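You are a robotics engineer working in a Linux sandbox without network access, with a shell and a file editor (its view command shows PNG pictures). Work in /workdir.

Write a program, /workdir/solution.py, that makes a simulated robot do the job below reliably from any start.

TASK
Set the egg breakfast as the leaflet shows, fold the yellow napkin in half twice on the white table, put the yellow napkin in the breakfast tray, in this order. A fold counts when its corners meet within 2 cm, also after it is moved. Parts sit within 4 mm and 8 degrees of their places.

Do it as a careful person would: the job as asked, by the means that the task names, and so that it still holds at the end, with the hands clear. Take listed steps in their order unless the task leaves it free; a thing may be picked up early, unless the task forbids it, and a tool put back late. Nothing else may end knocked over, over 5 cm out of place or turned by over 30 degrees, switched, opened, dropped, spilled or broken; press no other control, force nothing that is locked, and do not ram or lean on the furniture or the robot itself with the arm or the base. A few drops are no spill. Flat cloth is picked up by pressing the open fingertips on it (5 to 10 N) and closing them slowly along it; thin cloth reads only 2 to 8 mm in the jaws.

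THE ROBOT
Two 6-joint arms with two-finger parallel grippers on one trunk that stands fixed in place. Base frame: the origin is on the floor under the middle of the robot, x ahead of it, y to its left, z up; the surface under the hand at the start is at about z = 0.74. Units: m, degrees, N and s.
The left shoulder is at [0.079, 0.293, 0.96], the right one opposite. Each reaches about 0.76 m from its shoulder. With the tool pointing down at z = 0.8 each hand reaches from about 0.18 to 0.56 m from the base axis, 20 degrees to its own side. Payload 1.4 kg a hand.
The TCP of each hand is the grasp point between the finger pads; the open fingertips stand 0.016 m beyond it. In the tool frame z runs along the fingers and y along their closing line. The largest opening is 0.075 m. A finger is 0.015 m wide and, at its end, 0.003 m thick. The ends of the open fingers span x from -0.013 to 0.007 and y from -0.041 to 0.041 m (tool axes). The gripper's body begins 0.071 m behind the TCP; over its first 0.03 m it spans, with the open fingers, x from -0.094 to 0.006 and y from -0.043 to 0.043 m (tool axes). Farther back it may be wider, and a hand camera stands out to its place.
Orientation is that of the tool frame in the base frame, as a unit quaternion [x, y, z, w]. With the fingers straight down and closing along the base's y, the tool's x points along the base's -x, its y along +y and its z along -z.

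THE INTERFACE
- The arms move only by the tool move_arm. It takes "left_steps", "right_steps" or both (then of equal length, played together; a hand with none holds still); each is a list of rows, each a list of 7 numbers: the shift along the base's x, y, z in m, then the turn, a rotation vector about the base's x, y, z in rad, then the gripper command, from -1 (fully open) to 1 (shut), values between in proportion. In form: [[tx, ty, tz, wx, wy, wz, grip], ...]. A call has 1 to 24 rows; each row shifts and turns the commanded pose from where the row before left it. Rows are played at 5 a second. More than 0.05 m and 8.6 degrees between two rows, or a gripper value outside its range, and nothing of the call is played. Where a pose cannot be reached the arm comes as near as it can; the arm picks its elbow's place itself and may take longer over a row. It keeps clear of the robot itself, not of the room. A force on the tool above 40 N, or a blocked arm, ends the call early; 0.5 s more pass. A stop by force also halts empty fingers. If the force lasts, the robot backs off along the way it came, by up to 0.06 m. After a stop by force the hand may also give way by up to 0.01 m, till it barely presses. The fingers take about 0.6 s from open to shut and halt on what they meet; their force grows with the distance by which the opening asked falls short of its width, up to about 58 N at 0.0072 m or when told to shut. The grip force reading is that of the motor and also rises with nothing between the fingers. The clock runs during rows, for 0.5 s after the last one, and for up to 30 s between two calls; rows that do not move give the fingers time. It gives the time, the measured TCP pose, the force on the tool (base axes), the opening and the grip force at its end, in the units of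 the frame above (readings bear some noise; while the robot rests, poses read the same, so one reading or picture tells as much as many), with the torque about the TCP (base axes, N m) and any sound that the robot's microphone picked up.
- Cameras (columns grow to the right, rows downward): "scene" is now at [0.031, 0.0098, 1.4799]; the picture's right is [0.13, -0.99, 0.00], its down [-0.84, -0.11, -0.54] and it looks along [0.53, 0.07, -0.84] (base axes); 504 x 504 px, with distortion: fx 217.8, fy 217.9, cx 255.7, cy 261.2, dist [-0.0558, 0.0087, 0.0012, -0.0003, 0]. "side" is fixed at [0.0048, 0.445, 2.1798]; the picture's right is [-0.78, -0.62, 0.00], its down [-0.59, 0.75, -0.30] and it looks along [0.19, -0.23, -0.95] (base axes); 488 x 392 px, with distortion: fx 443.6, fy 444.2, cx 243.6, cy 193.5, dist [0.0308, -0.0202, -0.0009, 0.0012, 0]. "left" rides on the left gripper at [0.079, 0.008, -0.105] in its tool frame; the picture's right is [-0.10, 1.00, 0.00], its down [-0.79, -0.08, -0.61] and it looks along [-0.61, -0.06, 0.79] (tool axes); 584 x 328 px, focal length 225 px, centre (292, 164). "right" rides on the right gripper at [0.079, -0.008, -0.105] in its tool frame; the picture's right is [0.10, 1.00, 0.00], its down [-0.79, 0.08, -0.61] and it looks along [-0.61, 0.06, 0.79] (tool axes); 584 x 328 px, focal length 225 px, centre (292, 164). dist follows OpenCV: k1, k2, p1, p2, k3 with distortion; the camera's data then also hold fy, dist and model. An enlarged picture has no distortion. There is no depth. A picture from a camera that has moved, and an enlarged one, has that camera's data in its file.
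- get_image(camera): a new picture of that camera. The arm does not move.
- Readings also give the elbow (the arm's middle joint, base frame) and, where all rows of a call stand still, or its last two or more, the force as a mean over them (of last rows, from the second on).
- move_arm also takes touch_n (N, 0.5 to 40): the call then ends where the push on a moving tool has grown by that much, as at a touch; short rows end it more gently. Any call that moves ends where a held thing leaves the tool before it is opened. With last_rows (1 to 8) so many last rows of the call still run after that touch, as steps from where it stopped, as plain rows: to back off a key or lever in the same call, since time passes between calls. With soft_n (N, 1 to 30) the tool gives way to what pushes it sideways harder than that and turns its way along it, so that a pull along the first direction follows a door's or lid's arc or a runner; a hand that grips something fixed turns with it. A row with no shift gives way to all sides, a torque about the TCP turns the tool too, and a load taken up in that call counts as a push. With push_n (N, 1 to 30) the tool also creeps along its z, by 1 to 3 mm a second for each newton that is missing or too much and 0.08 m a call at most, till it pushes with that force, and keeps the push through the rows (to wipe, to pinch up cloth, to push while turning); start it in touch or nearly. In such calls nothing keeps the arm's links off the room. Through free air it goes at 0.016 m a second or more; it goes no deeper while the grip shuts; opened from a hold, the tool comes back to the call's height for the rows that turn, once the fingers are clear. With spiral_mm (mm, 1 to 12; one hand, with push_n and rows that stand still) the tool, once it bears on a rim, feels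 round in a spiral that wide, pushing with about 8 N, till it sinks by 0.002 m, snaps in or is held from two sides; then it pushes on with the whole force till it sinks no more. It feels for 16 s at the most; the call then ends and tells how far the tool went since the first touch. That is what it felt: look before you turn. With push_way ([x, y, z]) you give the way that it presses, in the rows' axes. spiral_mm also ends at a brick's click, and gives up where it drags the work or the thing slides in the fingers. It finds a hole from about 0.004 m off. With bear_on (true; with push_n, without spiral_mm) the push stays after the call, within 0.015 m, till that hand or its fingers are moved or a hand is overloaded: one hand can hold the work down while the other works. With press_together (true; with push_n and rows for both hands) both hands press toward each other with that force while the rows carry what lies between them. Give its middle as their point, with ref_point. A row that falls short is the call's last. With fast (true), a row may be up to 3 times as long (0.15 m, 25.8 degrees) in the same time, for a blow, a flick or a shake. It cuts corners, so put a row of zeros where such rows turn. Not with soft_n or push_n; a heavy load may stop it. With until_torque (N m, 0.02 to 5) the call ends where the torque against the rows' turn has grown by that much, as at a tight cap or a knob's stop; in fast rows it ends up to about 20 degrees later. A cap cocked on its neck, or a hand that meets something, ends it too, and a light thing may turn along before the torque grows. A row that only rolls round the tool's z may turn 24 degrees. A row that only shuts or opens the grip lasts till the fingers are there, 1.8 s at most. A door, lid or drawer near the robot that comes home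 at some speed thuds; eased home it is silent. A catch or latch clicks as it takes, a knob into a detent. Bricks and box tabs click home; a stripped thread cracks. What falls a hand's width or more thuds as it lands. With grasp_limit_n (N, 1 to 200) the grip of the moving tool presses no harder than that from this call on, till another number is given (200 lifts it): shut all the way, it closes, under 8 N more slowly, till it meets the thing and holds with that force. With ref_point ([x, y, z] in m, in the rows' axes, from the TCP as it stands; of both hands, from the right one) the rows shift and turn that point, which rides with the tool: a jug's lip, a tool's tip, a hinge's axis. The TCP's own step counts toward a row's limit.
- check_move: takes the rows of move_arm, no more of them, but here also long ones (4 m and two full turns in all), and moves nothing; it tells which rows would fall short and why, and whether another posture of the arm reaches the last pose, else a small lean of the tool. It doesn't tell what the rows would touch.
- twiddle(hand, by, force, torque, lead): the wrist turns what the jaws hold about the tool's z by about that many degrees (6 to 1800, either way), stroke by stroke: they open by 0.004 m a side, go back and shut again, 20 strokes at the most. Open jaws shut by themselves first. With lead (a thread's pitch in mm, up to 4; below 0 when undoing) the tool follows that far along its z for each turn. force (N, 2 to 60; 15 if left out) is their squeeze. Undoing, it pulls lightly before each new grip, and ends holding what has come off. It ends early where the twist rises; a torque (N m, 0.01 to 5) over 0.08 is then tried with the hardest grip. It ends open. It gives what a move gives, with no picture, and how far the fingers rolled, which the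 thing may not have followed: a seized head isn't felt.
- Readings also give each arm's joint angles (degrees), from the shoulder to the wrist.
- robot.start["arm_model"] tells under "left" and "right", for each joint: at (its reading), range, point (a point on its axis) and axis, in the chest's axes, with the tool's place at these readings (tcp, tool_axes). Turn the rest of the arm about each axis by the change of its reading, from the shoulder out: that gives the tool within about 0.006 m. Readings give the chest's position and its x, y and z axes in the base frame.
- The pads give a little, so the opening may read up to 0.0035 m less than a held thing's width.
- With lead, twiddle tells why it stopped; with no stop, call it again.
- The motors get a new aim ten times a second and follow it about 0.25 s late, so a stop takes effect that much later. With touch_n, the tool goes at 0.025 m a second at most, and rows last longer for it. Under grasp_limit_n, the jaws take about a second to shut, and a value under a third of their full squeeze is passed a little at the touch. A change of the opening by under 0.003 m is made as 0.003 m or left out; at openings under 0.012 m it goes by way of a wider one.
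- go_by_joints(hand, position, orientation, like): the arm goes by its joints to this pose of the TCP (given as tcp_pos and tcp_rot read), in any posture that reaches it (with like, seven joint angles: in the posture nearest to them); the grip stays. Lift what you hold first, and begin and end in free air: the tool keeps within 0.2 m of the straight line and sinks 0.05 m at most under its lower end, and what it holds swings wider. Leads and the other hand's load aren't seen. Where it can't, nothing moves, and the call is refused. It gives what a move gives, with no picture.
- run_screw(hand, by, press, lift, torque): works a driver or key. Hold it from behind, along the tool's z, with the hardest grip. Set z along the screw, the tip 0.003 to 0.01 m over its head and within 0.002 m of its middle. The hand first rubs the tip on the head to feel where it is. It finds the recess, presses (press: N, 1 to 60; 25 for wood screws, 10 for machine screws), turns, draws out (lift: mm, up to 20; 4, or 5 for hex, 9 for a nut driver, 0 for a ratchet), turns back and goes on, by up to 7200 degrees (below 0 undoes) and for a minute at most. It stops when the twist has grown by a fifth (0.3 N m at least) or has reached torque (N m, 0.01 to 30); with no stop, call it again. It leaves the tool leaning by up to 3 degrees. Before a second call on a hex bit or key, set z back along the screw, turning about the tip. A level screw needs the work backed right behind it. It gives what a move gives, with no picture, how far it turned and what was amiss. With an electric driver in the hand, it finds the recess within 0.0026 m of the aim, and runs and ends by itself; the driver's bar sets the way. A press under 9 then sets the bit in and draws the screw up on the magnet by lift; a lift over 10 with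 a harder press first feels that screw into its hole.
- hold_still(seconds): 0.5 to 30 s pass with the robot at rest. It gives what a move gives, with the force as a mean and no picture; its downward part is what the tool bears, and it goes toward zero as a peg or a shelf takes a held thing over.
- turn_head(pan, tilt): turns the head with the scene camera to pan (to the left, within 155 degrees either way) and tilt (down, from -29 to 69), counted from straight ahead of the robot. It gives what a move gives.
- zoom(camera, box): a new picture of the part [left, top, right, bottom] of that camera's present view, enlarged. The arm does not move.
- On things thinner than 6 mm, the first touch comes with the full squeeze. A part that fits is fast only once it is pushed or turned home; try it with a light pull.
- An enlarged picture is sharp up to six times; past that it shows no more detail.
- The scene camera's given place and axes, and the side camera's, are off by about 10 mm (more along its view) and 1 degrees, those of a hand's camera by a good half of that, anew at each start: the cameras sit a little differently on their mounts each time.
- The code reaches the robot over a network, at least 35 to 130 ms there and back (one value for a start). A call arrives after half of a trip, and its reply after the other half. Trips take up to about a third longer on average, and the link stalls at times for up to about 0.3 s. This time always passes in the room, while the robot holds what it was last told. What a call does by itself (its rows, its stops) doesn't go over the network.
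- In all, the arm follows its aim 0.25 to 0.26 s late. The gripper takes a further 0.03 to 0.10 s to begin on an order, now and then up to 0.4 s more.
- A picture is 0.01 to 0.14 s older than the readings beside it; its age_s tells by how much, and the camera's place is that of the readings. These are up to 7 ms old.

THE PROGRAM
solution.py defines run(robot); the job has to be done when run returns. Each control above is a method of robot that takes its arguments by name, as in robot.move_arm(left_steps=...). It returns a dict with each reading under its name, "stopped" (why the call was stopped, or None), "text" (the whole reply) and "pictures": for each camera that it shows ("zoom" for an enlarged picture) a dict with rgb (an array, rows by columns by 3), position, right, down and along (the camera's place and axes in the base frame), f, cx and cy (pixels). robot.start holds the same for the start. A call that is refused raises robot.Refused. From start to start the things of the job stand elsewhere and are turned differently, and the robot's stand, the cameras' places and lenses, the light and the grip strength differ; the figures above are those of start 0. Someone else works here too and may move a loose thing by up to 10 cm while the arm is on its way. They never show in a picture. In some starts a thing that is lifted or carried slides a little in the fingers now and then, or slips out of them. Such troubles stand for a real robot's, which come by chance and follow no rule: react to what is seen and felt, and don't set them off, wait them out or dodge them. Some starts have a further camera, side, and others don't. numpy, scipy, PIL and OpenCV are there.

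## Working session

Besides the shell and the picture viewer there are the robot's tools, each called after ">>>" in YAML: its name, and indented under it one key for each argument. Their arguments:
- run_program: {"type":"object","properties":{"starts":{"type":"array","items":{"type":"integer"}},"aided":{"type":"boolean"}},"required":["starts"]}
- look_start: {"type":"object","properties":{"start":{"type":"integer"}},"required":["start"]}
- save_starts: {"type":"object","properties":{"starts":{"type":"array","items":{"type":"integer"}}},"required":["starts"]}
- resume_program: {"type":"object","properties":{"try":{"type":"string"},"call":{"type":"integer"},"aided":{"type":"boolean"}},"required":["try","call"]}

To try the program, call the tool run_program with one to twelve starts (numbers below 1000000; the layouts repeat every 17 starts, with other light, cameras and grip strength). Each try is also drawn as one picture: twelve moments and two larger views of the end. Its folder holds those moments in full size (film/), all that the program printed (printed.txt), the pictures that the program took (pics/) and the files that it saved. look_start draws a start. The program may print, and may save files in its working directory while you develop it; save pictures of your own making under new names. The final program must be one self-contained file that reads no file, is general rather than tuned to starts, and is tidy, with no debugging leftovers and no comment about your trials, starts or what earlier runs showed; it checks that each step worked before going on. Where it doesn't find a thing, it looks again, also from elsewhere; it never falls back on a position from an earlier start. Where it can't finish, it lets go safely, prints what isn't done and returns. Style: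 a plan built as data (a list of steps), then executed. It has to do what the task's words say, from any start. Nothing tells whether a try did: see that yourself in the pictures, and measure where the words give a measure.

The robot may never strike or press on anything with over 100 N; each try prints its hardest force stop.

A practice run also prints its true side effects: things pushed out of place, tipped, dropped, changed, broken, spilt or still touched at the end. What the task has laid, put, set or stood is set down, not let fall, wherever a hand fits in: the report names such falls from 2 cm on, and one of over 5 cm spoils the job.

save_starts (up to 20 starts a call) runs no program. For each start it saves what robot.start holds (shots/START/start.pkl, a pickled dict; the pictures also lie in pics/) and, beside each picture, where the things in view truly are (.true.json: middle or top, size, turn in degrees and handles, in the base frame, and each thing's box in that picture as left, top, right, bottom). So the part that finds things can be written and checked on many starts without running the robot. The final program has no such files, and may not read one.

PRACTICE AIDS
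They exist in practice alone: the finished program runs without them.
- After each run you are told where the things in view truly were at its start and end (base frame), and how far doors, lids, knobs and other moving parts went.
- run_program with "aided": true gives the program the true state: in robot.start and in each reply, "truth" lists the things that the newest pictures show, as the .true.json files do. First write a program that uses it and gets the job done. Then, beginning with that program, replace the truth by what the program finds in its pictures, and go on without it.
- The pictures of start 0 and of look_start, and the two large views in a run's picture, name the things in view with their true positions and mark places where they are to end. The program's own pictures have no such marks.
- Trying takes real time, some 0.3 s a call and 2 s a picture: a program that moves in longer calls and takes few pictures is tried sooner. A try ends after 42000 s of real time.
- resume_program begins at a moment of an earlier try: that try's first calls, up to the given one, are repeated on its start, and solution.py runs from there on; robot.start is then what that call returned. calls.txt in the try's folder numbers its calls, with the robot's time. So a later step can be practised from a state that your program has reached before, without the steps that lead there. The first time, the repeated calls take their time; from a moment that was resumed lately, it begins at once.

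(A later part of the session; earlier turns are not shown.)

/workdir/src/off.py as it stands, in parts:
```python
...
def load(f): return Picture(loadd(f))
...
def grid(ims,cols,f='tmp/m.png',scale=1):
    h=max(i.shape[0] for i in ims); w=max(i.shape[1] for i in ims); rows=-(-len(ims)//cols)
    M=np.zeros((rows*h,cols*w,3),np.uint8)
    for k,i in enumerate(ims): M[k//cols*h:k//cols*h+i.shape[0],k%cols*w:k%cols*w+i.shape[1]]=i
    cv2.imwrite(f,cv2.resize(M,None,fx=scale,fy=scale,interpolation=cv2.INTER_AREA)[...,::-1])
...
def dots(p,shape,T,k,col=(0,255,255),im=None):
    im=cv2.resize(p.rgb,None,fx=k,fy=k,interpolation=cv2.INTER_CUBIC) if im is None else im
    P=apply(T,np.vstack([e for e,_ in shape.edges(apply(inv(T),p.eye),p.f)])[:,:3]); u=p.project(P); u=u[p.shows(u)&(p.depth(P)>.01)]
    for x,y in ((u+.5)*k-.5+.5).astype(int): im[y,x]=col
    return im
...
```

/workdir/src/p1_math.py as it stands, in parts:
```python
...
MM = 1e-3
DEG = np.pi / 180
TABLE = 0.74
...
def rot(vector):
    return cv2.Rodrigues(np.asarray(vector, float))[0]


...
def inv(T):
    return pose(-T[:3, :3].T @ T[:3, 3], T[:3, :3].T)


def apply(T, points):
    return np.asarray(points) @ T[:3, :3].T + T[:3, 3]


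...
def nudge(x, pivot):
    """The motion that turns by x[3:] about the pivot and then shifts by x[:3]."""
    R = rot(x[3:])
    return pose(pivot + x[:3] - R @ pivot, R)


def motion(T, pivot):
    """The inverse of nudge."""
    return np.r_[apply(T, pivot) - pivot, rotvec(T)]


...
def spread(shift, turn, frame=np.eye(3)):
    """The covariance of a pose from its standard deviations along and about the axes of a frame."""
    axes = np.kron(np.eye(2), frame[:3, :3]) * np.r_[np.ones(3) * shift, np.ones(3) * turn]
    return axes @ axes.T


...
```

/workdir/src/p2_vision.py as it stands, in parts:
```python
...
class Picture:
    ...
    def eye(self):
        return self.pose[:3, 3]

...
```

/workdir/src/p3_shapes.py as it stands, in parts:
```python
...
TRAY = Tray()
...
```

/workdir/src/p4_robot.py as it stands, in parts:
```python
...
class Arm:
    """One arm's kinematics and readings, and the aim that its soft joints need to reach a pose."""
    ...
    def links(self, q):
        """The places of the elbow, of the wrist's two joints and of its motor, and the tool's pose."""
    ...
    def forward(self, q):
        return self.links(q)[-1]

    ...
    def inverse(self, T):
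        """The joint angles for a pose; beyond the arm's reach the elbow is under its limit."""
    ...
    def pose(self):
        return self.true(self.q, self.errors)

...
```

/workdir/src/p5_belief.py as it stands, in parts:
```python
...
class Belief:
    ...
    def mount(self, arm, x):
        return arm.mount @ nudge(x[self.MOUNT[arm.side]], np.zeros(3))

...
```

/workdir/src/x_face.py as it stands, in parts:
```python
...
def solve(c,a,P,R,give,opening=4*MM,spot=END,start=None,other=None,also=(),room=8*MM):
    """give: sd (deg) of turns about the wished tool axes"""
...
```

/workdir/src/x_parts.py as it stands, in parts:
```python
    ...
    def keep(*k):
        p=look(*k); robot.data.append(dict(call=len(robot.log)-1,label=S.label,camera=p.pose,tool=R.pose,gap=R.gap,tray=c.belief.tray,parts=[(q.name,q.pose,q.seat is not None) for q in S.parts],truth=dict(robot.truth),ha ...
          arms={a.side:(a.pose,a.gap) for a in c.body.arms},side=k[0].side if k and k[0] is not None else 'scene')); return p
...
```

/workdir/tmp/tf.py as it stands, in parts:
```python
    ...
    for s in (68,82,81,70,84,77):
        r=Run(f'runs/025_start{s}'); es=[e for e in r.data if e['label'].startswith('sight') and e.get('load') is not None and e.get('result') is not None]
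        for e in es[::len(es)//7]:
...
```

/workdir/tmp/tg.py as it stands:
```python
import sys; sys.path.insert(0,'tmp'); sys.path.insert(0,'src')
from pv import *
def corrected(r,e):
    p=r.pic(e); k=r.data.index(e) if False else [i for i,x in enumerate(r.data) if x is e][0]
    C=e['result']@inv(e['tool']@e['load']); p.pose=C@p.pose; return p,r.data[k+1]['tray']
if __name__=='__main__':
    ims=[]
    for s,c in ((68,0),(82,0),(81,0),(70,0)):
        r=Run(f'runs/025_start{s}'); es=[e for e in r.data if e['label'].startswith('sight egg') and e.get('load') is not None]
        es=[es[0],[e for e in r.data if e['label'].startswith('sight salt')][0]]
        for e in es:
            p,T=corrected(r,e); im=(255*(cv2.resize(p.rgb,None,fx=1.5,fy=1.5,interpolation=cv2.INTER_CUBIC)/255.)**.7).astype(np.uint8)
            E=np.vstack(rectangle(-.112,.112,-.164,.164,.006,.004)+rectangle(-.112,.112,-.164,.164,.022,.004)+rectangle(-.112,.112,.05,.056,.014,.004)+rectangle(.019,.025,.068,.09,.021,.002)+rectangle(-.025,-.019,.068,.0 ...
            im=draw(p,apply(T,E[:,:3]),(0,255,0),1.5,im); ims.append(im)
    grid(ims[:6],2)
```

```bash
cd /workdir && cat tmp/plt.py; cat > tmp/cal2.py <<'P'
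import sys; sys.path.insert(0,'tmp'); sys.path.insert(0,'src')
from off import *
S=(68,69,70,72,76,77,78,79,81,82,83,84)
st=pickle.load(open('shots/0/start.pkl','rb')); arm=Arm('right',st)
def tp(t): return pose([t['centre'][0],t['centre'][1],TABLE],rot(t['yaw']*DEG*Z))
if __name__=='__main__':
  for s in S:
    D=pickle.load(open(f'tmp/cal_{s}.pkl','rb')); arm.base=D['base']; print(s)
    rows=D['rows']; last=None
    for r in rows:
        if last is not None and np.abs(r['q']-last).max()<12*DEG: continue
        last=r['q']; C=tp(r['truth'])@r['cam']; dq=arm.inverse(C@inv(rows[-1]['mount']))-r['q']; e=motion(r['pred']@inv(r['cam']),r['cam'][:3,3]+.13*r['cam'][:3,2])
        if s in (72,76,79,84): print('  ',r['call'],(r['q']/DEG).round().astype(int),'pitch',round((r['q'][1:4].sum())/DEG),(dq/DEG).round(1),'sum',round(dq[1:4].sum()/DEG,1),'prederr',(e[:3]*1e3).round(1),(e[3:]/DEG).round(1))
P
python3 tmp/cal2.py
```

```text
import numpy as np, cv2
COL=[(230,25,75),(60,180,75),(0,130,200),(245,130,48),(145,30,180),(70,200,200),(240,50,230),(128,128,0),(0,0,128),(128,0,0),(0,128,128),(90,90,90)]
def scatter(sets,xr,yr,title='',w=420,h=300,gx=None,gy=None):
    im=np.full((h,w,3),255,np.uint8); f=lambda x,y:(int((x-xr[0])/(xr[1]-xr[0])*w),int((yr[1]-y)/(yr[1]-yr[0])*h))
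    if gx:
        for x in np.arange(np.ceil(xr[0]/gx)*gx,xr[1],gx): cv2.line(im,f(x,yr[0]),f(x,yr[1]),(0,0,0) if abs(x)<1e-9 else (220,220,220)); cv2.putText(im,f'{x:.3g}',(f(x,0)[0]+2,h-3),0,.3,(0,0,0))
    if gy:
        for y in np.arange(np.ceil(yr[0]/gy)*gy,yr[1],gy): cv2.line(im,f(xr[0],y),f(xr[1],y),(0,0,0) if abs(y)<1e-9 else (220,220,220)); cv2.putText(im,f'{y:.3g}',(2,f(0,y)[1]-2),0,.3,(0,0,0))
    for k,(xs,ys) in enumerate(sets):
        for x,y in zip(xs,ys): cv2.circle(im,f(np.clip(x,*xr),np.clip(y,*yr)),2,COL[k%12],-1)
    cv2.putText(im,title,(30,14),0,.45,(0,0,0)); cv2.rectangle(im,(0,0),(w-1,h-1),(0,0,0)); return im
68
69
70
72
   10 [38  7 87 75  0  2] pitch 169 [ 2.9 -1.2  0.1 -0.1 -2.   4.2] sum -1.3 prederr [ 12.7  17.9 -16.8] [-1.4 -0.5  1.4]
   12 [ 44   2 109  55  -9 -30] pitch 166 [ 1.2 -3.2  3.  -2.  -1.1  2.6] sum -2.2 prederr [-9.5  1.6  2.9] [-0.5 -0.2  0.1]
   14 [ 41  -5 127  34  -7  36] pitch 156 [ 5.3 -2.2  2.8 -2.1 -4.1  5.2] sum -1.6 prederr [ 9.4 13.8  7.1] [-1.4  0.6  0.2]
   69 [17 42 91 21 -2  3] pitch 153 [ 1.5 -1.5  3.4 -3.3 -1.9  2.3] sum -1.5 prederr [-3.1  9.4 15.7] [-0.2  0.8  0.2]
   71 [ 17  38 107  -5  -1   3] pitch 140 [ 1.5 -1.1  2.5 -2.6 -2.2  2.2] sum -1.2 prederr [-1.   4.8  7.5] [-0.2  0.4  0.1]
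   73 [ 17  36 119 -27  -2   3] pitch 129 [ 1.1 -1.   2.3 -2.1 -2.1  2. ] sum -0.9 prederr [-1.6  3.3  3.1] [ 0.1  0.2 -0.2]
   75 [ 17  38 127 -45  -2   3] pitch 119 [ 1.5 -0.2  1.8 -3.3 -2.9  1.7] sum -1.7 prederr [ 0.9 -0.1 -0.3] [-1.   0.2 -0.2]
   81 [ 17  42 128 -58  -2   2] pitch 112 [ 1.7 -0.8  1.3 -1.3 -3.3  1.7] sum -0.8 prederr [-0.  -0.1 -1.1] [0.1 0.3 0. ]
   83 [ 17  40 118 -35  -2   4] pitch 123 [ 1.5 -0.5  1.8 -3.2 -3.   1.8] sum -1.8 prederr [-2.4  1.2  0.9] [-0.7  0.1 -0.2]
   89 [ 17  38 124 -49   0   6] pitch 113 [ 1.5 -0.6  1.1 -1.4 -2.9  1.5] sum -0.9 prederr [-1.4 -0.  -0.2] [ 0.2  0.2 -0.2]
   120 [29 46 84 18 -2  4] pitch 147 [ 1.7 -1.3  3.3 -3.6 -2.8  2.2] sum -1.6 prederr [1.2 3.7 5.5] [-0.6  0.5 -0.1]
   122 [ 28  42 108 -25  -2   3] pitch 125 [ 1.7 -0.4  1.8 -2.9 -2.5  1.5] sum -1.5 prederr [-1.1  0.4  2. ] [-0.4  0.1 -0.5]
   130 [ 29  43 115 -41  -3   3] pitch 117 [ 1.6 -0.2  1.6 -3.1 -2.8  1.3] sum -1.7 prederr [-0.2  0.3  0.2] [-0.6  0.1 -0.3]
   155 [ 19  40  96   9  19 -23] pitch 145 [ 1.  -2.3  5.2 -5.6 -2.   1.9] sum -2.7 prederr [-1.5  3.1  1.8] [-1.  -0.4 -0.3]
   157 [ 18  39 106 -10  20 -23] pitch 135 [ 1.3 -1.6  4.4 -5.4 -2.2  2. ] sum -2.6 prederr [-2.   2.3  1.3] [-0.8 -0.4 -0. ]
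   159 [ 19  42  97   5  19 -24] pitch 144 [ 0.9 -2.3  5.1 -5.6 -2.2  2.3] sum -2.7 prederr [-2.1  2.2  0.2] [-1.  -0.3  0.1]
   163 [ 18  39 110 -18  21 -22] pitch 132 [ 1.4 -1.3  4.1 -5.3 -2.4  1.9] sum -2.5 prederr [-1.5  1.8  1.4] [-0.7 -0.4 -0. ]
   165 [ 19  42 101  -2  20 -23] pitch 141 [ 1.1 -2.1  5.  -5.7 -2.1  2.2] sum -2.8 prederr [ 0.1  1.7 -0.1] [-1.  -0.4 -0.1]
   197 [18 35 97 14 -2  5] pitch 147 [ 1.3 -1.6  3.5 -3.6 -2.2  2.2] sum -1.7 prederr [ 2.2 -0.5  1.6] [-0.5  0.  -0.1]
76
   10 [33 22 69 78 -1  2] pitch 169 [-2.5  2.4 -4.1  5.   1.8 -5.9] sum 3.2 prederr [-23.5  -7.3  -4.4] [ 3.   1.5 -4.2]
   12 [ 42  21  83  59 -10 -26] pitch 162 [-2.8  2.6 -4.1  4.6  2.1 -6. ] sum 3.2 prederr [  0.6 -10.8  -1.3] [ 1.1  0.5 -0.4]
   14 [ 39  12 108  32  -8  40] pitch 151 [-0.3  0.7  0.6  1.2  0.1 -4.8] sum 2.5 prederr [ 4.  10.   6.5] [-1.   0.8 -0.2]
   91 [19 62 51 36 -4 10] pitch 150 [-1.   3.7 -6.2  6.1  1.3 -4.9] sum 3.6 prederr [-1.6  5.9  9.3] [ 1.   0.6 -0.1]
   93 [20 55 71 15 -5 10] pitch 141 [-1.5  3.2 -5.   5.8  1.6 -5. ] sum 3.9 prederr [-0.5 -0.4  3.1] [ 0.7  0.1 -0.5]
   101 [19 61 57 29 -4 10] pitch 148 [-1.   4.2 -7.5  7.   1.4 -5.4] sum 3.7 prederr [ 1.7 -4.  -1.7] [ 0.2 -0.  -0.5]
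   130 [ 29  53  85 -16  -5   6] pitch 122 [-1.3  2.9 -4.2  4.8  2.1 -5.3] sum 3.5 prederr [ 0.7 -1.5  3. ] [-0.2 -0.1 -0.4]
   134 [29 56 73  1 -4  7] pitch 130 [-1.2  2.8 -4.5  4.9  1.9 -5.5] sum 3.2 prederr [ 0.7 -1.8 -1.1] [-0.3 -0.3 -0.2]
   138 [ 29  52  84 -13  -5   7] pitch 123 [-1.3  2.8 -4.2  5.1  2.3 -5.4] sum 3.7 prederr [ 0.2 -0.7  1.3] [ 0.  -0.  -0.6]
   144 [29 57 72  1 -4  8] pitch 131 [-1.5  3.  -4.7  5.1  1.7 -5.6] sum 3.4 prederr [ 1.7 -2.9 -0.3] [-0.3 -0.1 -0.3]
   160 [ 20  65  46  38  21 -31] pitch 149 [ -1.3   6.3 -11.5   9.2   1.3  -5.6] sum 4.1 prederr [ 0.9 -3.3 -0.3] [-0.3  0.4 -0.3]
   162 [ 19  57  66  17  22 -30] pitch 140 [-1.1  3.9 -6.7  7.2  1.3 -5.4] sum 4.3 prederr [-0.2 -2.4 -0.4] [0.1 0.4 0.2]
   166 [ 19  65  51  31  23 -30] pitch 147 [-1.1  4.5 -8.   7.5  1.3 -5.1] sum 4.0 prederr [ 2.3 -0.5 -0.2] [ 0.1  0.3 -0.1]
   182 [27 44 89 51 12 64] pitch 184 [-1.5  2.2 -3.4  4.8  0.9 -5.8] sum 3.5 prederr [-0.2  0.3  0.1] [-0.  -0.  -0.1]
   225 [32 37 97 42 -1 70] pitch 177 [-1.5  2.3 -3.5  4.8  1.4 -5.8] sum 3.6 prederr [ 1.2  1.  -0.3] [0.3 0.  0.1]
   243 [19 57 55 37 -4 10] pitch 149 [-1.3  3.7 -6.2  6.   1.4 -5.4] sum 3.5 prederr [-0.8 -0.5 -0.7] [-0.1 -0.  -0.1]
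   249 [19 54 66 22 -5 10] pitch 141 [-1.3  3.  -4.5  5.2  1.5 -5.2] sum 3.7 prederr [-0.7  0.5  0.5] [-0.   0.   0.1]
   257 [20 51 75  7 -7 10] pitch 133 [-0.9  3.2 -5.3  5.7  1.6 -5.3] sum 3.7 prederr [ 1.2 -2.  -0.8] [-0.  -0.2 -0.1]
   285 [ 20  50  81  -7 -10   8] pitch 124 [-1.   3.1 -5.   5.7  2.  -5.1] sum 3.8 prederr [ 0.7 -1.5  0.4] [ 0.2 -0.3 -0.2]
77
78
79
   10 [36 11 82 76  0  1] pitch 169 [-1.1  0.7 -1.4  1.7 -1.   0.1] sum 1.0 prederr [ -8.   -0.3 -11.5] [0.2 1.9 1. ]
   12 [ 46   4 106  55  -8 -28] pitch 164 [-2.4  0.2 -0.8  0.7 -0.3 -1.1] sum 0.2 prederr [-1.9 -8.2 -3.1] [ 0.   0.  -0.3]
   14 [ 41  -4 126  32  -5  37] pitch 154 [ 1.1 -2.1  4.3 -2.7 -2.2  1.3] sum -0.6 prederr [ 0.6 14.5 12. ] [-0.7 -0.5 -0.5]
   106 [17 41 97  6  5 -7] pitch 144 [-0.7  1.  -0.2  0.2 -0.7  0.4] sum 1.1 prederr [-10.8   2.3   7. ] [-0.2 -0.8 -0.4]
   130 [ 19  38 109 -15   2  -5] pitch 132 [-0.8  1.1 -0.2 -0.2 -0.2  0.2] sum 0.8 prederr [-1.2 -1.6  1.4] [-0.1 -0.5 -0.7]
   134 [18 40 99  1  2 -5] pitch 140 [-0.7  0.9 -0.  -0.  -0.4  0.2] sum 0.8 prederr [-1.  -1.   0.6] [ 0.  -0.4 -0.5]
   138 [18 47 85 19  3 -5] pitch 151 [-0.7  0.7  0.1 -0.2 -0.7  0. ] sum 0.6 prederr [ 0.6 -2.6 -0.8] [-0.2 -0.2 -0.5]
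   154 [31 54 64 33 -2  5] pitch 152 [-0.5  0.4  1.  -0.6 -1.   0.2] sum 0.8 prederr [ 1.2 -2.6  1.2] [-0.1 -0.  -0.4]
   156 [ 31  42 105 -22  -3   4] pitch 125 [-0.7  1.4 -0.1 -0.8 -0.3  0.2] sum 0.5 prederr [ 1.4 -2.9  3.4] [-0.5 -0.1 -1. ]
   170 [ 30  43 109 -36  -4   4] pitch 116 [-0.5  1.5 -1.2  0.8 -0.3  0.6] sum 1.1 prederr [ 1.1 -2.8  0.3] [ 0.4 -0.3 -0.6]
   180 [ 31  46 113 -51  -6   4] pitch 108 [-0.6  1.6 -0.6 -0.7 -1.   0.8] sum 0.3 prederr [-0.5  2.1 -0.4] [-0.5 -0.2  0. ]
   186 [ 32  50 117 -70  -6   4] pitch 97 [-0.8  1.6 -1.6  0.5 -1.   0.8] sum 0.6 prederr [-0.3 -0.2 -1.4] [-0.1 -0.2  0. ]
   210 [ 23  48  74  31  13 -24] pitch 153 [-0.6  1.5 -1.1  0.5 -1.4  0.1] sum 0.9 prederr [ 0.3 -2.9  0.4] [-0.5  0.4 -0.2]
   212 [ 22  42  94   7  15 -23] pitch 143 [-0.4  1.7 -1.5  0.9 -1.   0.1] sum 1.1 prederr [-0.7 -1.2  0.9] [0.  0.2 0.1]
   220 [ 21  39 103  -9  20 -20] pitch 134 [-0.4  2.2 -2.4  1.8 -0.5 -0.1] sum 1.6 prederr [ 1.1 -1.1  1.5] [ 0.5  0.2 -0.3]
   222 [ 20  38 110 -21  22 -18] pitch 127 [-0.4  2.  -2.1  1.3 -0.6  0.1] sum 1.2 prederr [ 1.4 -0.9  1. ] [ 0.2  0.1 -0.1]
   230 [ 19  40 114 -34  25 -16] pitch 120 [-0.3  1.9 -2.   0.9 -0.7  0.4] sum 0.9 prederr [ 1.3 -0.7 -0.2] [-0.  -0.   0.1]
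   232 [ 20  41 105 -16  23 -16] pitch 130 [-0.6  1.9 -1.7  0.7 -0.7  0.4] sum 0.8 prederr [ 1.1 -0.6  0. ] [-0.2  0.   0.1]
   236 [ 19  41 114 -37  26 -14] pitch 118 [-0.2  1.9 -2.2  1.4 -0.7  0.3] sum 1.1 prederr [ 1.7 -0.4 -0.5] [0.2 0.1 0. ]
   238 [ 19  42 107 -22  26 -15] pitch 127 [-0.6  1.9 -1.7  0.4 -0.6  0.5] sum 0.6 prederr [ 1.  -0.4  0. ] [-0.2 -0.1  0.1]
81
82
83
84
   9 [ 9 11 82 76  0  2] pitch 169 [-0.5 -0.8  1.3  0.7  1.3  0.9] sum 1.1 prederr [-3.2 20.9 -5.1] [ 1.3 -0.5  1.9]
   11 [ 16   6 102  56  -9 -30] pitch 163 [-1.   0.1  0.4  1.   1.5  0.1] sum 1.5 prederr [-3.1 -1.   1.4] [ 0.1 -0.3 -0.4]
   13 [ 14  -3 123  33  -8  35] pitch 152 [-1.3  0.6 -1.5  3.2  2.  -0.5] sum 2.3 prederr [-2.7  0.  -5.3] [ 1.1 -0.1 -0.1]
   27 [14 56 64 24 -3  1] pitch 144 [-1.3  2.9 -5.3  5.4  2.3 -0.2] sum 3.0 prederr [-2.2 -4.1  2.6] [ 1.2 -0.2 -0.2]
   29 [15 51 83  0 -3  1] pitch 134 [-1.3  2.2 -3.7  4.6  2.5 -0.3] sum 3.0 prederr [-0.9 -1.4  2.9] [ 0.7 -0.1 -0.3]
   35 [15 55 71 15 -2  1] pitch 142 [-1.5  2.7 -5.2  5.7  2.7 -0.8] sum 3.3 prederr [-0.3 -1.9 -1.4] [ 0.6 -0.  -0.8]
   50 [-3 54 64 31  0 -4] pitch 149 [-0.8  3.6 -6.6  6.3  1.7  0.5] sum 3.2 prederr [ 1.9 -1.2 -1.4] [ 0.4 -0.1  0.2]
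   52 [-2 48 86  5 -3 -4] pitch 139 [-0.9  2.7 -4.9  5.7  1.9  0.5] sum 3.5 prederr [ 1.  -0.4  1.4] [ 0.7 -0.   0.2]
   76 [  7  59  55  39  12 -28] pitch 153 [-1.2  3.5 -6.5  6.1  2.5 -0.5] sum 3.1 prederr [-0.3 -1.7 -1.1] [-0.3 -0.2 -0.7]
   78 [  7  54  70  22  11 -28] pitch 147 [-1.2  2.8 -4.9  5.4  2.4 -0.6] sum 3.3 prederr [-0.  -1.3  0.8] [-0.   0.1 -0.6]
   86 [  8  67  45  45   9 -28] pitch 157 [-1.2  3.9 -7.6  6.5  2.2 -0.8] sum 2.9 prederr [-0.7 -0.9 -1.4] [-0.3 -0.  -0.6]
   101 [  0  61  50  47  19 -46] pitch 158 [-0.9  3.3 -6.   5.4  1.8  0.1] sum 2.7 prederr [ 0.9 -0.4 -0.5] [-0.6  0.  -0.2]
   103 [  0  53  71  25  20 -46] pitch 150 [-0.6  2.4 -4.1  4.6  1.9  0.1] sum 2.9 prederr [ 0.3 -0.9  0.5] [-0.3  0.1 -0.1]
   107 [  0  62  54  43  19 -46] pitch 158 [-0.9  0.2 -0.6  2.4  1.1  0.5] sum 1.9 prederr [-0.2 -0.2 -3.5] [-1.   0.6 -0.3]
   152 [15 59 52 39 -3  1] pitch 151 [-1.6  1.2 -2.8  4.3  2.2  0.5] sum 2.7 prederr [-2.5 -3.5 -3.9] [-0.1 -0.6 -0.1]
   201 [-3 50 69 31  0 -4] pitch 149 [-0.7  2.9 -5.2  5.3  1.3  0.7] sum 3.0 prederr [-0.1 -1.8 -0.5] [0.1 0.2 0.2]
   222 [  6  60  55  65 -13  98] pitch 179 [-1.2  3.2 -5.9  5.   1.7  0.4] sum 2.3 prederr [-2.7  0.6  0.4] [-0.2 -0.2  0.2]
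```

```bash
cd /workdir && python3 - <<'P'
import sys; sys.path.insert(0,'tmp'); sys.path.insert(0,'src')
from tf import *
ims=[]
for s in (72,76,79):
    r=Run(f'runs/025_start{s}'); D=pickle.load(open(f'tmp/cal_{s}.pkl','rb'))
    for row in D['rows'][:3]:
        e=r.by[row['call']]; p=r.pic(e); im=dots(p,TRAY,p.pose@inv(row['cam']),1,(0,255,0)); im=dots(p,TRAY,e['tray'],1,(255,0,0),im); cv2.putText(im,f"{s}:{row['call']} {row['sup']:.2f}",(3,14),0,.5,(0,255,0),1); ims.append(im)
grid(ims,3)
P
head -4 runs/025_start{72,76,79,84}/log.txt | cut -c1-200
```

```text
==> runs/025_start72/log.txt <==
[4 t=7 r=34] tray [-0.3  3.9  0.   0.   0.   7.2]
[7 t=7 r=82] survey [(0.91, 4, 0, ''), (0.9, 5, 0, ''), (0.72, 4, 0, ''), (0.73, 4, 0, ''), (0.95, 6, 0, ''), (0.91, 5, 0, ''), (0.93, 11, 0, '')]  
[14 t=41 r=182] calib 3 tray [ 5.8 -2.   0.   0.   0.   3.9]
[17 t=47 r=251] survey [(0.92, 4, 0, ''), (0.89, 7, 0, ''), (0.73, 7, 0, ''), (0.73, 5, 0, ''), (0.95, 4, 0, ''), (0.92, 9, 0, ''), (0.92, 16, 0, '')]  

==> runs/025_start76/log.txt <==
[4 t=7 r=25] tray [ 6.3 -2.8  0.   0.   0.   5.3]
[7 t=7 r=82] survey [(0.92, 8, 0, ''), (0.9, 8, 0, ''), (0.73, 8, 0, ''), (0.72, 6, 0, ''), (0.88, 3, 89, ''), (0.9, 10, 0, ''), (0.92, 16, 0, '')]  
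[14 t=35 r=170] calib 3 tray [-6.  -0.2  0.   0.   0.   0.6]
[17 t=41 r=226] survey [(0.92, 6, 0, ''), (0.89, 8, 0, ''), (0.72, 7, 0, ''), (0.72, 8, 0, ''), (0.8, 12, 88, ''), (0.89, 7, 0, ''), (0.92, 12, 0, '')]  

==> runs/025_start79/log.txt <==
[4 t=8 r=34] tray [ 6.5  3.  -0.   0.   0.   1.8]
[7 t=8 r=88] survey [(0.91, 7, 0, ''), (0.9, 7, 0, ''), (0.7, 0, 0, ''), (0.66, 6, 0, ''), (0.94, 7, 0, ''), (0.51, 0, 0, ''), (0.93, 15, 0, '')] WRONG [('salt shaker', 343), ('white boiled egg', 131)
[14 t=40 r=185] calib 3 tray [ 0.7 -0.1  0.   0.   0.  -8. ]
[17 t=46 r=251] survey [(0.92, 3, 0, ''), (0.88, 3, 0, ''), (0.7, 2, 0, ''), (0.69, 4, 0, ''), (0.94, 7, 0, ''), (0.43, 0, 0, ''), (0.92, 11, 0, '')] WRONG [('white boiled egg', 186)]

==> runs/025_start84/log.txt <==
[4 t=8 r=35] tray [ -8.1  -6.    0.    0.    0.  -16.7]
[7 t=8 r=88] survey [(0.9, 15, 0, ''), (0.88, 13, 0, ''), (0.73, 12, 0, ''), (0.7, 13, 0, ''), (0.88, 13, 0, ''), (0.9, 12, 0, ''), (0.93, 16, 0, '')]  
[13 t=37 r=174] calib 3 tray [-2.8 -1.   0.   0.   0.  -5.9]
[16 t=42 r=223] survey [(0.91, 6, 0, ''), (0.88, 4, 0, ''), (0.73, 3, 0, ''), (0.69, 4, 0, ''), (0.89, 6, 0, ''), (0.91, 5, 0, ''), (0.94, 12, 0, '')]  
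```

View /workdir/tmp/m.png

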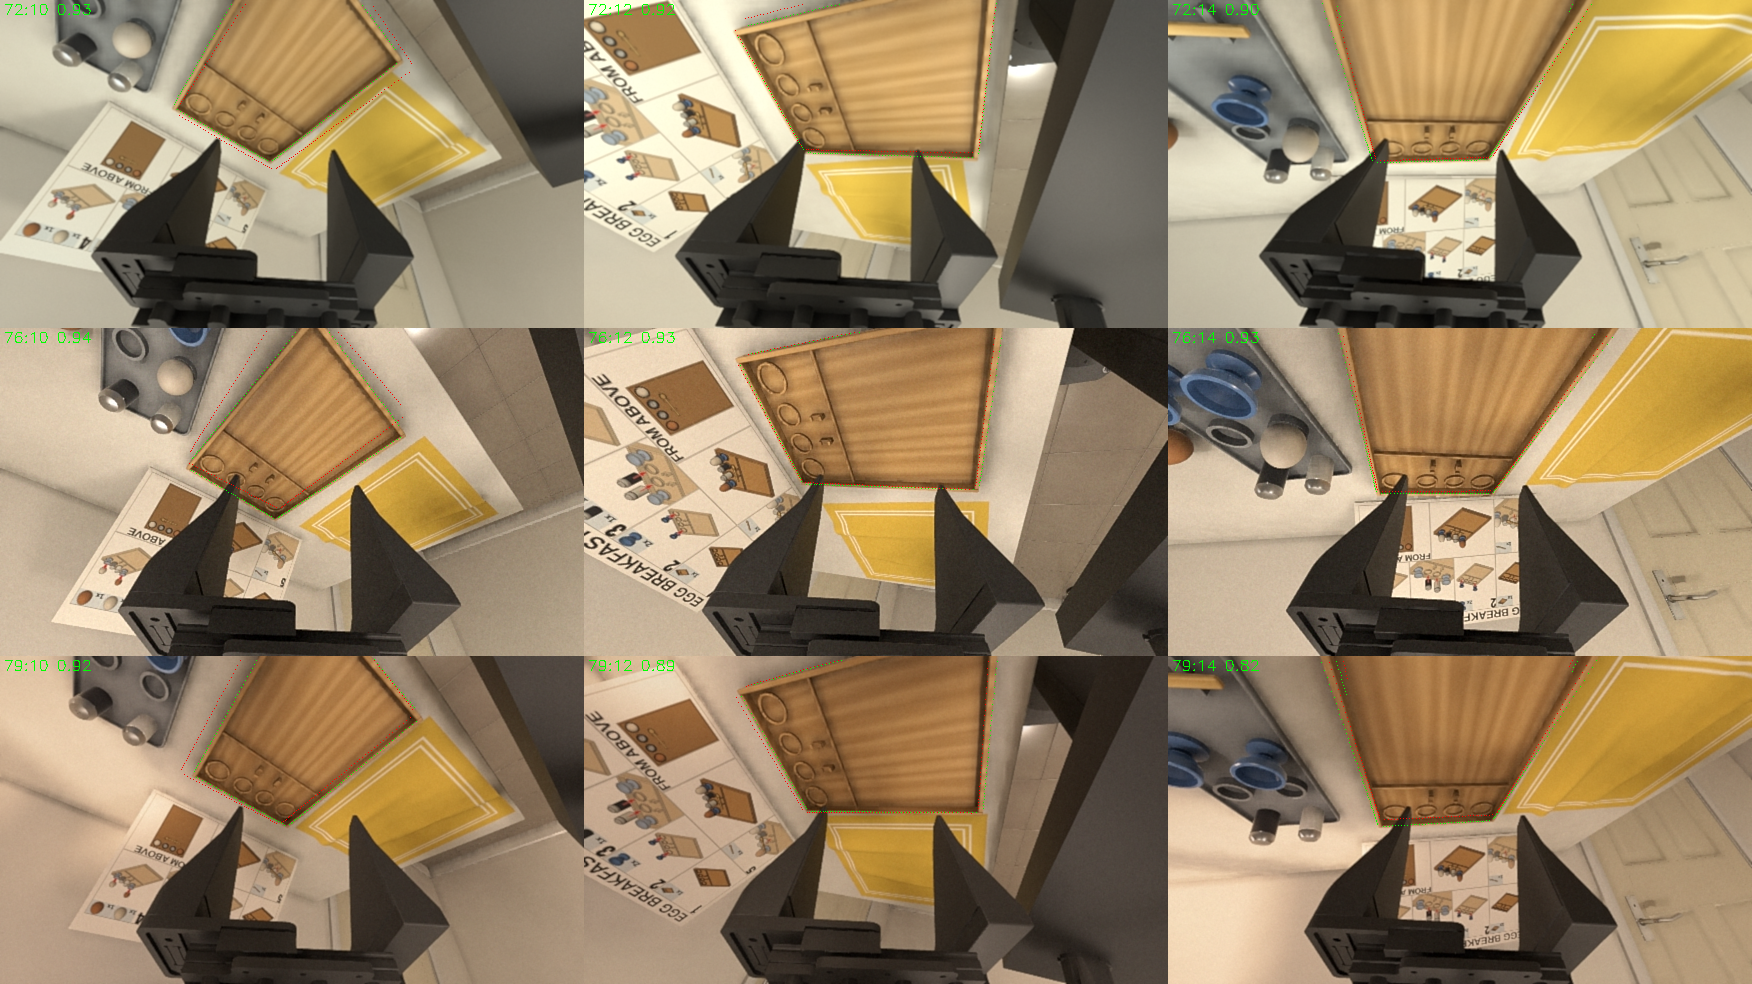

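```bash
cd /workdir && cat > tmp/cal3.py <<'P'
import sys; sys.path.insert(0,'tmp'); sys.path.insert(0,'src')
from cal2 import *
joints,sag=np.radians([.8,1,1,2,2,2]),np.radians([.4,.6,.3])
def feats(q):
    upper,fore,hand=np.sin(q[1]),np.sin(q[1]+q[2]-.24),np.sin(q[1]+q[2]+q[3]); T=arm.forward(q); el,kn,wr,mo,_=arm.links(q); com=apply(T,[-.035,0,-.09])
    H=rot(q[0]*Z)@rot((q[1]+q[2]+q[3]-np.pi/2)*Y); t=lambda ax,p:np.cross(com-p,-Z)@ax/.1
    return upper+.6*fore,fore+.4*hand,t(H[:,1],kn),t(H[:,2],wr),t(T[:3,2],wr)
def camera(x,q,mount):
    f=feats(q); d=x[:6]+np.r_[0,x[6:11]*f]+np.r_[0,0,0,x[11:14]*np.tanh(np.array(f[2:])/.03)]
    return nudge(x[14:20],arm.base)@arm.forward(q+d)@mount@nudge(x[20:26],np.zeros(3))
def fit(s,sd,show=False):
    D=pickle.load(open(f'tmp/cal_{s}.pkl','rb')); arm.base=D['base']; rows=D['rows']; keep=[]; 
    for r in rows:
        if not keep or np.abs(r['q']-keep[-1]['q']).max()>6*DEG: keep.append(r)
    rows=keep; mount=rows[-1]['mount']; x=np.zeros(27); w=np.ones(len(rows))
    def res(x,r):
        T=pose([*r['truth']['centre'][:2],TABLE],r['tray'][:3,:3]@rot(x[26]*Z)); est=camera(x,r['q'],mount); seen=est@inv(r['cam']); return motion(seen@inv(T),T[:3,3])
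    def cov(r):
        T=r['tray']; c=apply(T@r['cam'],.13*Z)-T[:3,3]; A=np.eye(6); A[:3,3:]=np.cross(np.eye(3),c).T*-1
        return 4*r['cov']+A@spread(.8*MM,.25*DEG)@A.T+spread(.3*MM,[0,0,.15*DEG])
    L=[np.linalg.inv(np.linalg.cholesky(cov(r))) for r in rows]
    for it in range(3):
        N=np.diag(1/sd**2); g=-x/sd**2; chi=[]
        for k,r in enumerate(rows):
            e=res(x,r); J=np.array([(res(x+1e-5*d,r)-e)/1e-5 if sd[i]>1e-5 else np.zeros(6) for i,d in enumerate(np.eye(27))]).T; e=L[k]@e; J=L[k]@J; chi.append(e@e); wk=1/(1+(e@e)/20) if it else 1
            N+=wk*J.T@J; g-=wk*J.T@e
        x+=np.linalg.solve(N,g)
    chi=np.array([(lambda e:e@e)(L[k]@res(x,r)) for k,r in enumerate(rows)])
    return x,chi
np.set_printoptions(precision=1)
for name,sg,bl in (('old',[.4,.6,.3,1e-5,1e-5],[1e-5]*3),('wide',[1,1,1.5,1.5,1.5],[1e-5]*3),('back',[1,1,1.5,1.5,1.5],[1]*3))[int(sys.argv[1])::2]:
    sd=np.r_[joints,np.radians(sg),np.radians(bl),[4*MM]*3,[.3*DEG]*3,MM,MM,2*MM,[.3*DEG]*3,.5*DEG]
    print(name)
    for s in S:
        x,chi=fit(s,sd); print(s,len(chi),'med %.1f'%np.median(chi),chi[:3].round(),'off',x[:6]/DEG,'sag',x[6:11]/DEG,'bl',x[11:14]/DEG,'base',x[14:17]/MM,x[17:20]/DEG,'mt',x[20:23]/MM,x[23:27]/DEG)
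P
(python3 tmp/cal3.py 0 > tmp/o0.txt & python3 tmp/cal3.py 1 > tmp/o1.txt; wait); cat tmp/o0.txt tmp/o1.txt | sed 's/  */ /g'
```

```text
old
68 32 med 5.8 [15. 43. 5.] off [-0.7 -0. -0. 1.6 1.6 -3.2] sag [ 0.5 -0. 0.2 0. 0. ] bl [0. 0. 0.] base [7.2 3.1 1.7] [-0.2 -0.2 -0.1] mt [0.2 0.6 0.7] [-0.1 0.1 -0.1 0.1]
69 20 med 3.7 [3. 2. 7.] off [-0.6 0.4 -0.1 2.3 -0.5 -1.3] sag [0.2 0.3 0.4 0. 0. ] bl [0. 0. 0.] base [8. 5. 1.7] [-0.5 -0.7 -0.1] mt [ 0.7 -0.1 1.9] [ 0.1 0.2 -0. 0.2]
70 40 med 5.7 [6. 3. 7.] off [ 0.3 0.1 -0.8 -0.5 -2. 1.6] sag [ 0.6 -0.3 0.3 0. 0. ] bl [0. 0. 0.] base [-2.8 3.5 2.1] [-0.1 -0.1 0. ] mt [ 0. 1. -0.1] [0.2 0. 0.1 0.4]
72 24 med 4.4 [11. 10. 7.] off [ 0.5 -0.6 -0.8 -1.1 -0.9 1.2] sag [ 0.5 0.5 -0. 0. 0. ] bl [0. 0. 0.] base [-6.7 0.4 -2.4] [-0. -0.2 0.1] mt [ 2.6 -2.2 -1.2] [ 0. 0.2 -0.5 0.3]
76 22 med 6.2 [12. 7. 13.] off [-0.8 0.6 -0.7 3.6 0.8 -4.7] sag [ 0.2 -0.2 0.2 0. 0. ] bl [0. 0. 0.] base [ 9.1 1.5 -1.1] [ 0.1 0.1 -0.1] mt [-0.6 -0.9 -1.1] [-0. 0.1 0.1 -0.1]
77 46 med 3.6 [7. 4. 5.] off [-0.1 0.4 -0.2 2.7 -1. -2.6] sag [ 0.1 -0. 0.4 0. 0. ] bl [0. 0. 0.] base [ 9.9 6.1 -0.6] [-0.2 -0.3 -0. ] mt [0.4 0. 0.7] [-0.2 0.3 0. -0.1]
78 33 med 4.2 [ 7. 3. 13.] off [ 0.2 0.7 -0.9 4.8 -1.5 -4.9] sag [ 0.2 -0.1 0.7 0. 0. ] bl [0. 0. 0.] base [16.7 4.5 -0.4] [ 0. -0.4 0. ] mt [ 0.4 -0.2 1.4] [ 0. 0.1 -0.2 0.1]
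79 34 med 5.2 [ 7. 8. 12.] off [-0.1 0.1 -1. 0.5 -1.4 0.2] sag [0.3 0.4 0. 0. 0. ] bl [0. 0. 0.] base [ 0.2 0.3 -2.9] [ 0.1 -0. -0. ] mt [-2.6 -3.7 -2. ] [ 0.4 -0.3 0.5 0.1]
81 44 med 2.9 [10. 8. 4.] off [-0.1 -0. 0.1 1.9 -0.9 -2.1] sag [-0.2 0.1 0.2 0. 0. ] bl [0. 0. 0.] base [ 9.1 8.2 -3. ] [-0.2 -0.6 -0. ] mt [-0.4 -0.1 -1.1] [0. 0.1 0.1 0.4]
82 32 med 3.0 [2. 6. 2.] off [ 0.2 -0.2 -0. -0.6 -0.9 -0.5] sag [0.1 0.4 0.5 0. 0. ] bl [0. 0. 0.] base [ 0.1 1.6 -0.5] [-0.5 -0.7 0. ] mt [-0.3 -0.2 -1.1] [-0.1 -0. 0. 0.1]
83 45 med 4.4 [22. 18. 8.] off [-0.9 0.5 0.2 2.6 2.4 -5.1] sag [0.1 0. 0.6 0. 0. ] bl [0. 0. 0.] base [12. 3. 0.4] [-0.6 -0.4 -0.1] mt [-0.4 -0.5 1.6] [-0.2 -0.1 -0.1 -0.3]
84 24 med 4.0 [4. 3. 4.] off [-0.9 0.7 -0.9 2.9 1.7 0.4] sag [ 0.3 -0.2 0.5 0. 0. ] bl [0. 0. 0.] base [ 8. -0.6 -0.1] [ 0.1 -0.3 -0.1] mt [ 0.7 -0.3 0. ] [ 0. 0.2 -0. 0.1]
back
68 32 med 6.0 [14. 34. 9.] off [-0.7 -0.5 0.2 1.3 1.6 -3.2] sag [ 0.7 -0.1 0.4 0. 0. ] bl [0.3 0.1 0.6] base [7.5 3. 0.2] [-0.1 -0.3 -0.1] mt [0.2 0.4 0.9] [-0.1 0.1 -0. 0.1]
69 20 med 3.3 [2. 1. 4.] off [-0.6 0.1 -0.2 1.8 -0.5 -1.3] sag [ 0.3 0.2 0.8 -0.7 0. ] bl [ 0.5 -0. 0.6] base [ 7.2 4.8 -0.1] [-0.6 -0.7 -0.1] mt [ 0.9 -0.3 2.4] [ 0.2 0.3 -0. 0.2]
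70 40 med 5.5 [6. 4. 8.] off [ 0.3 -0.4 -0.3 -0.4 -2.1 1.7] sag [ 0.8 -0.6 0.6 1.1 -0. ] bl [-0.1 0. -0.3] base [-2.9 3.2 0.9] [-0.1 -0.2 0. ] mt [0.1 0.5 0.8] [0.1 0. 0. 0.4]
72 24 med 4.4 [9. 6. 8.] off [ 0.5 -0.8 -1. -0.9 -0.8 1.2] sag [ 0.6 0.6 -0.1 0.4 0. ] bl [-0.2 -0.3 0.3] base [-6.6 0.9 -2.9] [-0. -0.1 0.1] mt [ 2.5 -1.9 -2.3] [ 0.2 0.2 -0.4 0.3]
76 22 med 5.8 [11. 4. 11.] off [-0.8 0.4 -0.5 3.6 0.8 -4.7] sag [ 0.2 -0.5 0.4 0.1 0.1] bl [-0.1 0. 0.7] base [ 8.8 1.2 -2. ] [ 0.2 0.1 -0.1] mt [-0.6 -1.1 -0.8] [ 0. 0. 0.1 -0.1]
77 46 med 3.2 [6. 3. 4.] off [-0.1 0.2 0. 2.5 -1. -2.5] sag [ 0.1 -0.2 0.6 -0.3 -0. ] bl [ 0.2 0.1 -0.1] base [ 9.7 5.7 -1.3] [-0.2 -0.3 -0. ] mt [ 0.4 -0.2 1.2] [-0.3 0.3 0.1 -0.1]
78 33 med 4.2 [ 7. 2. 10.] off [ 0.1 0.4 -0.3 4.6 -1.6 -5. ] sag [ 0.4 -0.7 1.1 -1.2 0. ] bl [0.1 0.2 0.3] base [16.8 4.8 -1.4] [ 0.1 -0.4 0. ] mt [ 0.6 -0.6 1.2] [ 0.1 0.1 -0.2 0.1]
79 34 med 4.8 [ 7. 10. 9.] off [-0.1 -0.3 -0.9 0.5 -1.4 0.1] sag [ 0.5 0.6 0.2 -1.3 0. ] bl [0.1 0.3 0.4] base [ 1.6 1.1 -4.3] [ 0.3 -0.2 -0. ] mt [-2.6 -3.8 -1.9] [ 0.2 -0.3 0.5 0.1]
81 44 med 2.7 [9. 7. 4.] off [-0.1 -0. 0.1 1.9 -1. -2.1] sag [-0.1 0.1 0.4 0.4 0. ] bl [-0.1 -0. 0.4] base [ 9. 8.2 -2.7] [-0.2 -0.6 -0. ] mt [-0.4 -0.3 -1. ] [0. 0.1 0.1 0.4]
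82 32 med 2.9 [2. 5. 3.] off [ 0.2 -0.5 -0.1 -0.8 -1. -0.5] sag [ 0.4 0.4 0.8 -0.1 0. ] bl [0.2 0. 0.1] base [-0.1 1.4 -0.9] [-0.4 -0.7 0. ] mt [-0.2 -0.7 -0.6] [-0.1 0. 0. 0.1]
83 45 med 3.9 [26. 16. 5.] off [-0.9 -0. -0.6 3.3 2.3 -5.1] sag [ 0.3 0.6 1.4 -0.4 0.1] bl [-0.8 -0. 0.2] base [11.3 2.1 -2.2] [-0.5 -0.4 -0.1] mt [ 0.1 -0.7 2.5] [-0.1 0.1 -0.1 -0.2]
84 24 med 3.4 [4. 3. 3.] off [-0.9 0.4 -0.6 2.9 1.7 0.3] sag [ 0.4 -0.7 0.9 -0.7 0. ] bl [0.3 0.1 0.3] base [ 7.6 -0.6 -1.9] [ 0.1 -0.3 -0.1] mt [ 0.7 -0.5 0.5] [-0. 0.1 -0. 0.1]
wide
68 32 med 5.8 [14. 42. 5.] off [-0.7 -0.5 0.2 1.6 1.6 -3.2] sag [ 0.7 -0.1 0.4 0.4 0.2] bl [0. 0. 0.] base [7.3 2.9 0.3] [-0.1 -0.3 -0.1] mt [0.2 0.4 1.1] [-0.1 0.1 -0.1 0.1]
69 20 med 3.3 [2. 2. 6.] off [-0.6 0.1 -0.2 2.3 -0.5 -1.3] sag [ 0.3 0.2 0.8 -0.9 0.3] bl [0. 0. 0.] base [ 7.3 4.8 -0.1] [-0.6 -0.7 -0.1] mt [ 0.8 -0.3 2.5] [ 0.1 0.3 -0. 0.2]
70 40 med 5.6 [6. 4. 8.] off [ 0.3 -0.4 -0.4 -0.5 -2.1 1.7] sag [ 0.8 -0.5 0.6 1.2 -0.1] bl [0. 0. 0.] base [-2.9 3.2 0.6] [-0.1 -0.2 0. ] mt [0.1 0.5 0.8] [0.1 0.1 0.1 0.4]
72 24 med 4.4 [10. 8. 8.] off [ 0.5 -0.8 -0.9 -1.1 -0.9 1.2] sag [ 0.7 0.6 -0.1 -1.3 0.1] bl [0. 0. 0.] base [-6.5 0.8 -3.1] [-0. -0.2 0.1] mt [ 2.5 -1.9 -1.8] [ 0.1 0.2 -0.5 0.3]
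76 22 med 6.0 [11. 7. 13.] off [-0.8 0.4 -0.4 3.6 0.8 -4.7] sag [ 0.3 -0.5 0.3 0.3 0.3] bl [0. 0. 0.] base [ 9. 1.3 -1.7] [ 0.1 0. -0.1] mt [-0.6 -1.1 -0.8] [-0. 0. 0.1 -0.1]
77 46 med 3.5 [7. 3. 5.] off [-0.1 0.2 0. 2.7 -1. -2.6] sag [ 0.1 -0.3 0.6 0.2 -0.1] bl [0. 0. 0.] base [ 9.6 5.9 -1.3] [-0.2 -0.3 -0. ] mt [ 0.4 -0.2 1.3] [-0.3 0.3 0. -0. ]
78 33 med 4.2 [ 7. 3. 10.] off [ 0.1 0.4 -0.4 4.6 -1.6 -5. ] sag [ 0.3 -0.7 1.2 -0.6 0.2] bl [0. 0. 0.] base [16.6 4.8 -1.2] [ 0. -0.4 0. ] mt [ 0.6 -0.6 1.4] [ 0.1 0.1 -0.2 0.2]
79 34 med 5.2 [ 7. 8. 11.] off [-0.1 -0.2 -1.1 0.6 -1.4 0.2] sag [0.4 0.5 0.1 0.5 0.1] bl [0. 0. 0.] base [ 0.5 0.3 -3.7] [ 0.1 -0.1 -0. ] mt [-2.6 -3.8 -1.8] [ 0.3 -0.3 0.5 0.1]
81 44 med 3.0 [9. 8. 4.] off [-0.1 -0. 0.1 1.9 -0.9 -2.1] sag [-0.2 0.1 0.3 0.3 0.2] bl [0. 0. 0.] base [ 8.9 8.2 -2.6] [-0.2 -0.6 -0. ] mt [-0.4 -0.3 -0.8] [0. 0.1 0.1 0.4]
82 32 med 3.1 [2. 6. 3.] off [ 0.2 -0.5 -0.2 -0.6 -1. -0.5] sag [ 0.4 0.4 0.9 -0.1 0.1] bl [0. 0. 0.] base [-0.1 1.4 -1. ] [-0.4 -0.7 0. ] mt [-0.2 -0.6 -0.6] [-0.1 0. 0.1 0.1]
83 45 med 4.1 [22. 18. 8.] off [-0.9 0.3 0.4 2.6 2.4 -5. ] sag [ 0.1 -0.2 0.8 -0.3 0.1] bl [0. 0. 0.] base [11.8 2.3 0.1] [-0.6 -0.4 -0.1] mt [-0.4 -0.9 2.1] [-0.1 -0.1 -0.1 -0.3]
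84 24 med 3.5 [3. 3. 4.] off [-0.9 0.4 -0.6 3.1 1.7 0.3] sag [ 0.4 -0.6 0.9 -0.2 0.1] bl [0. 0. 0.] base [ 7.7 -0.6 -1.8] [ 0.1 -0.3 -0.1] mt [ 0.7 -0.5 0.4] [ 0. 0.2 -0. 0.1]
```

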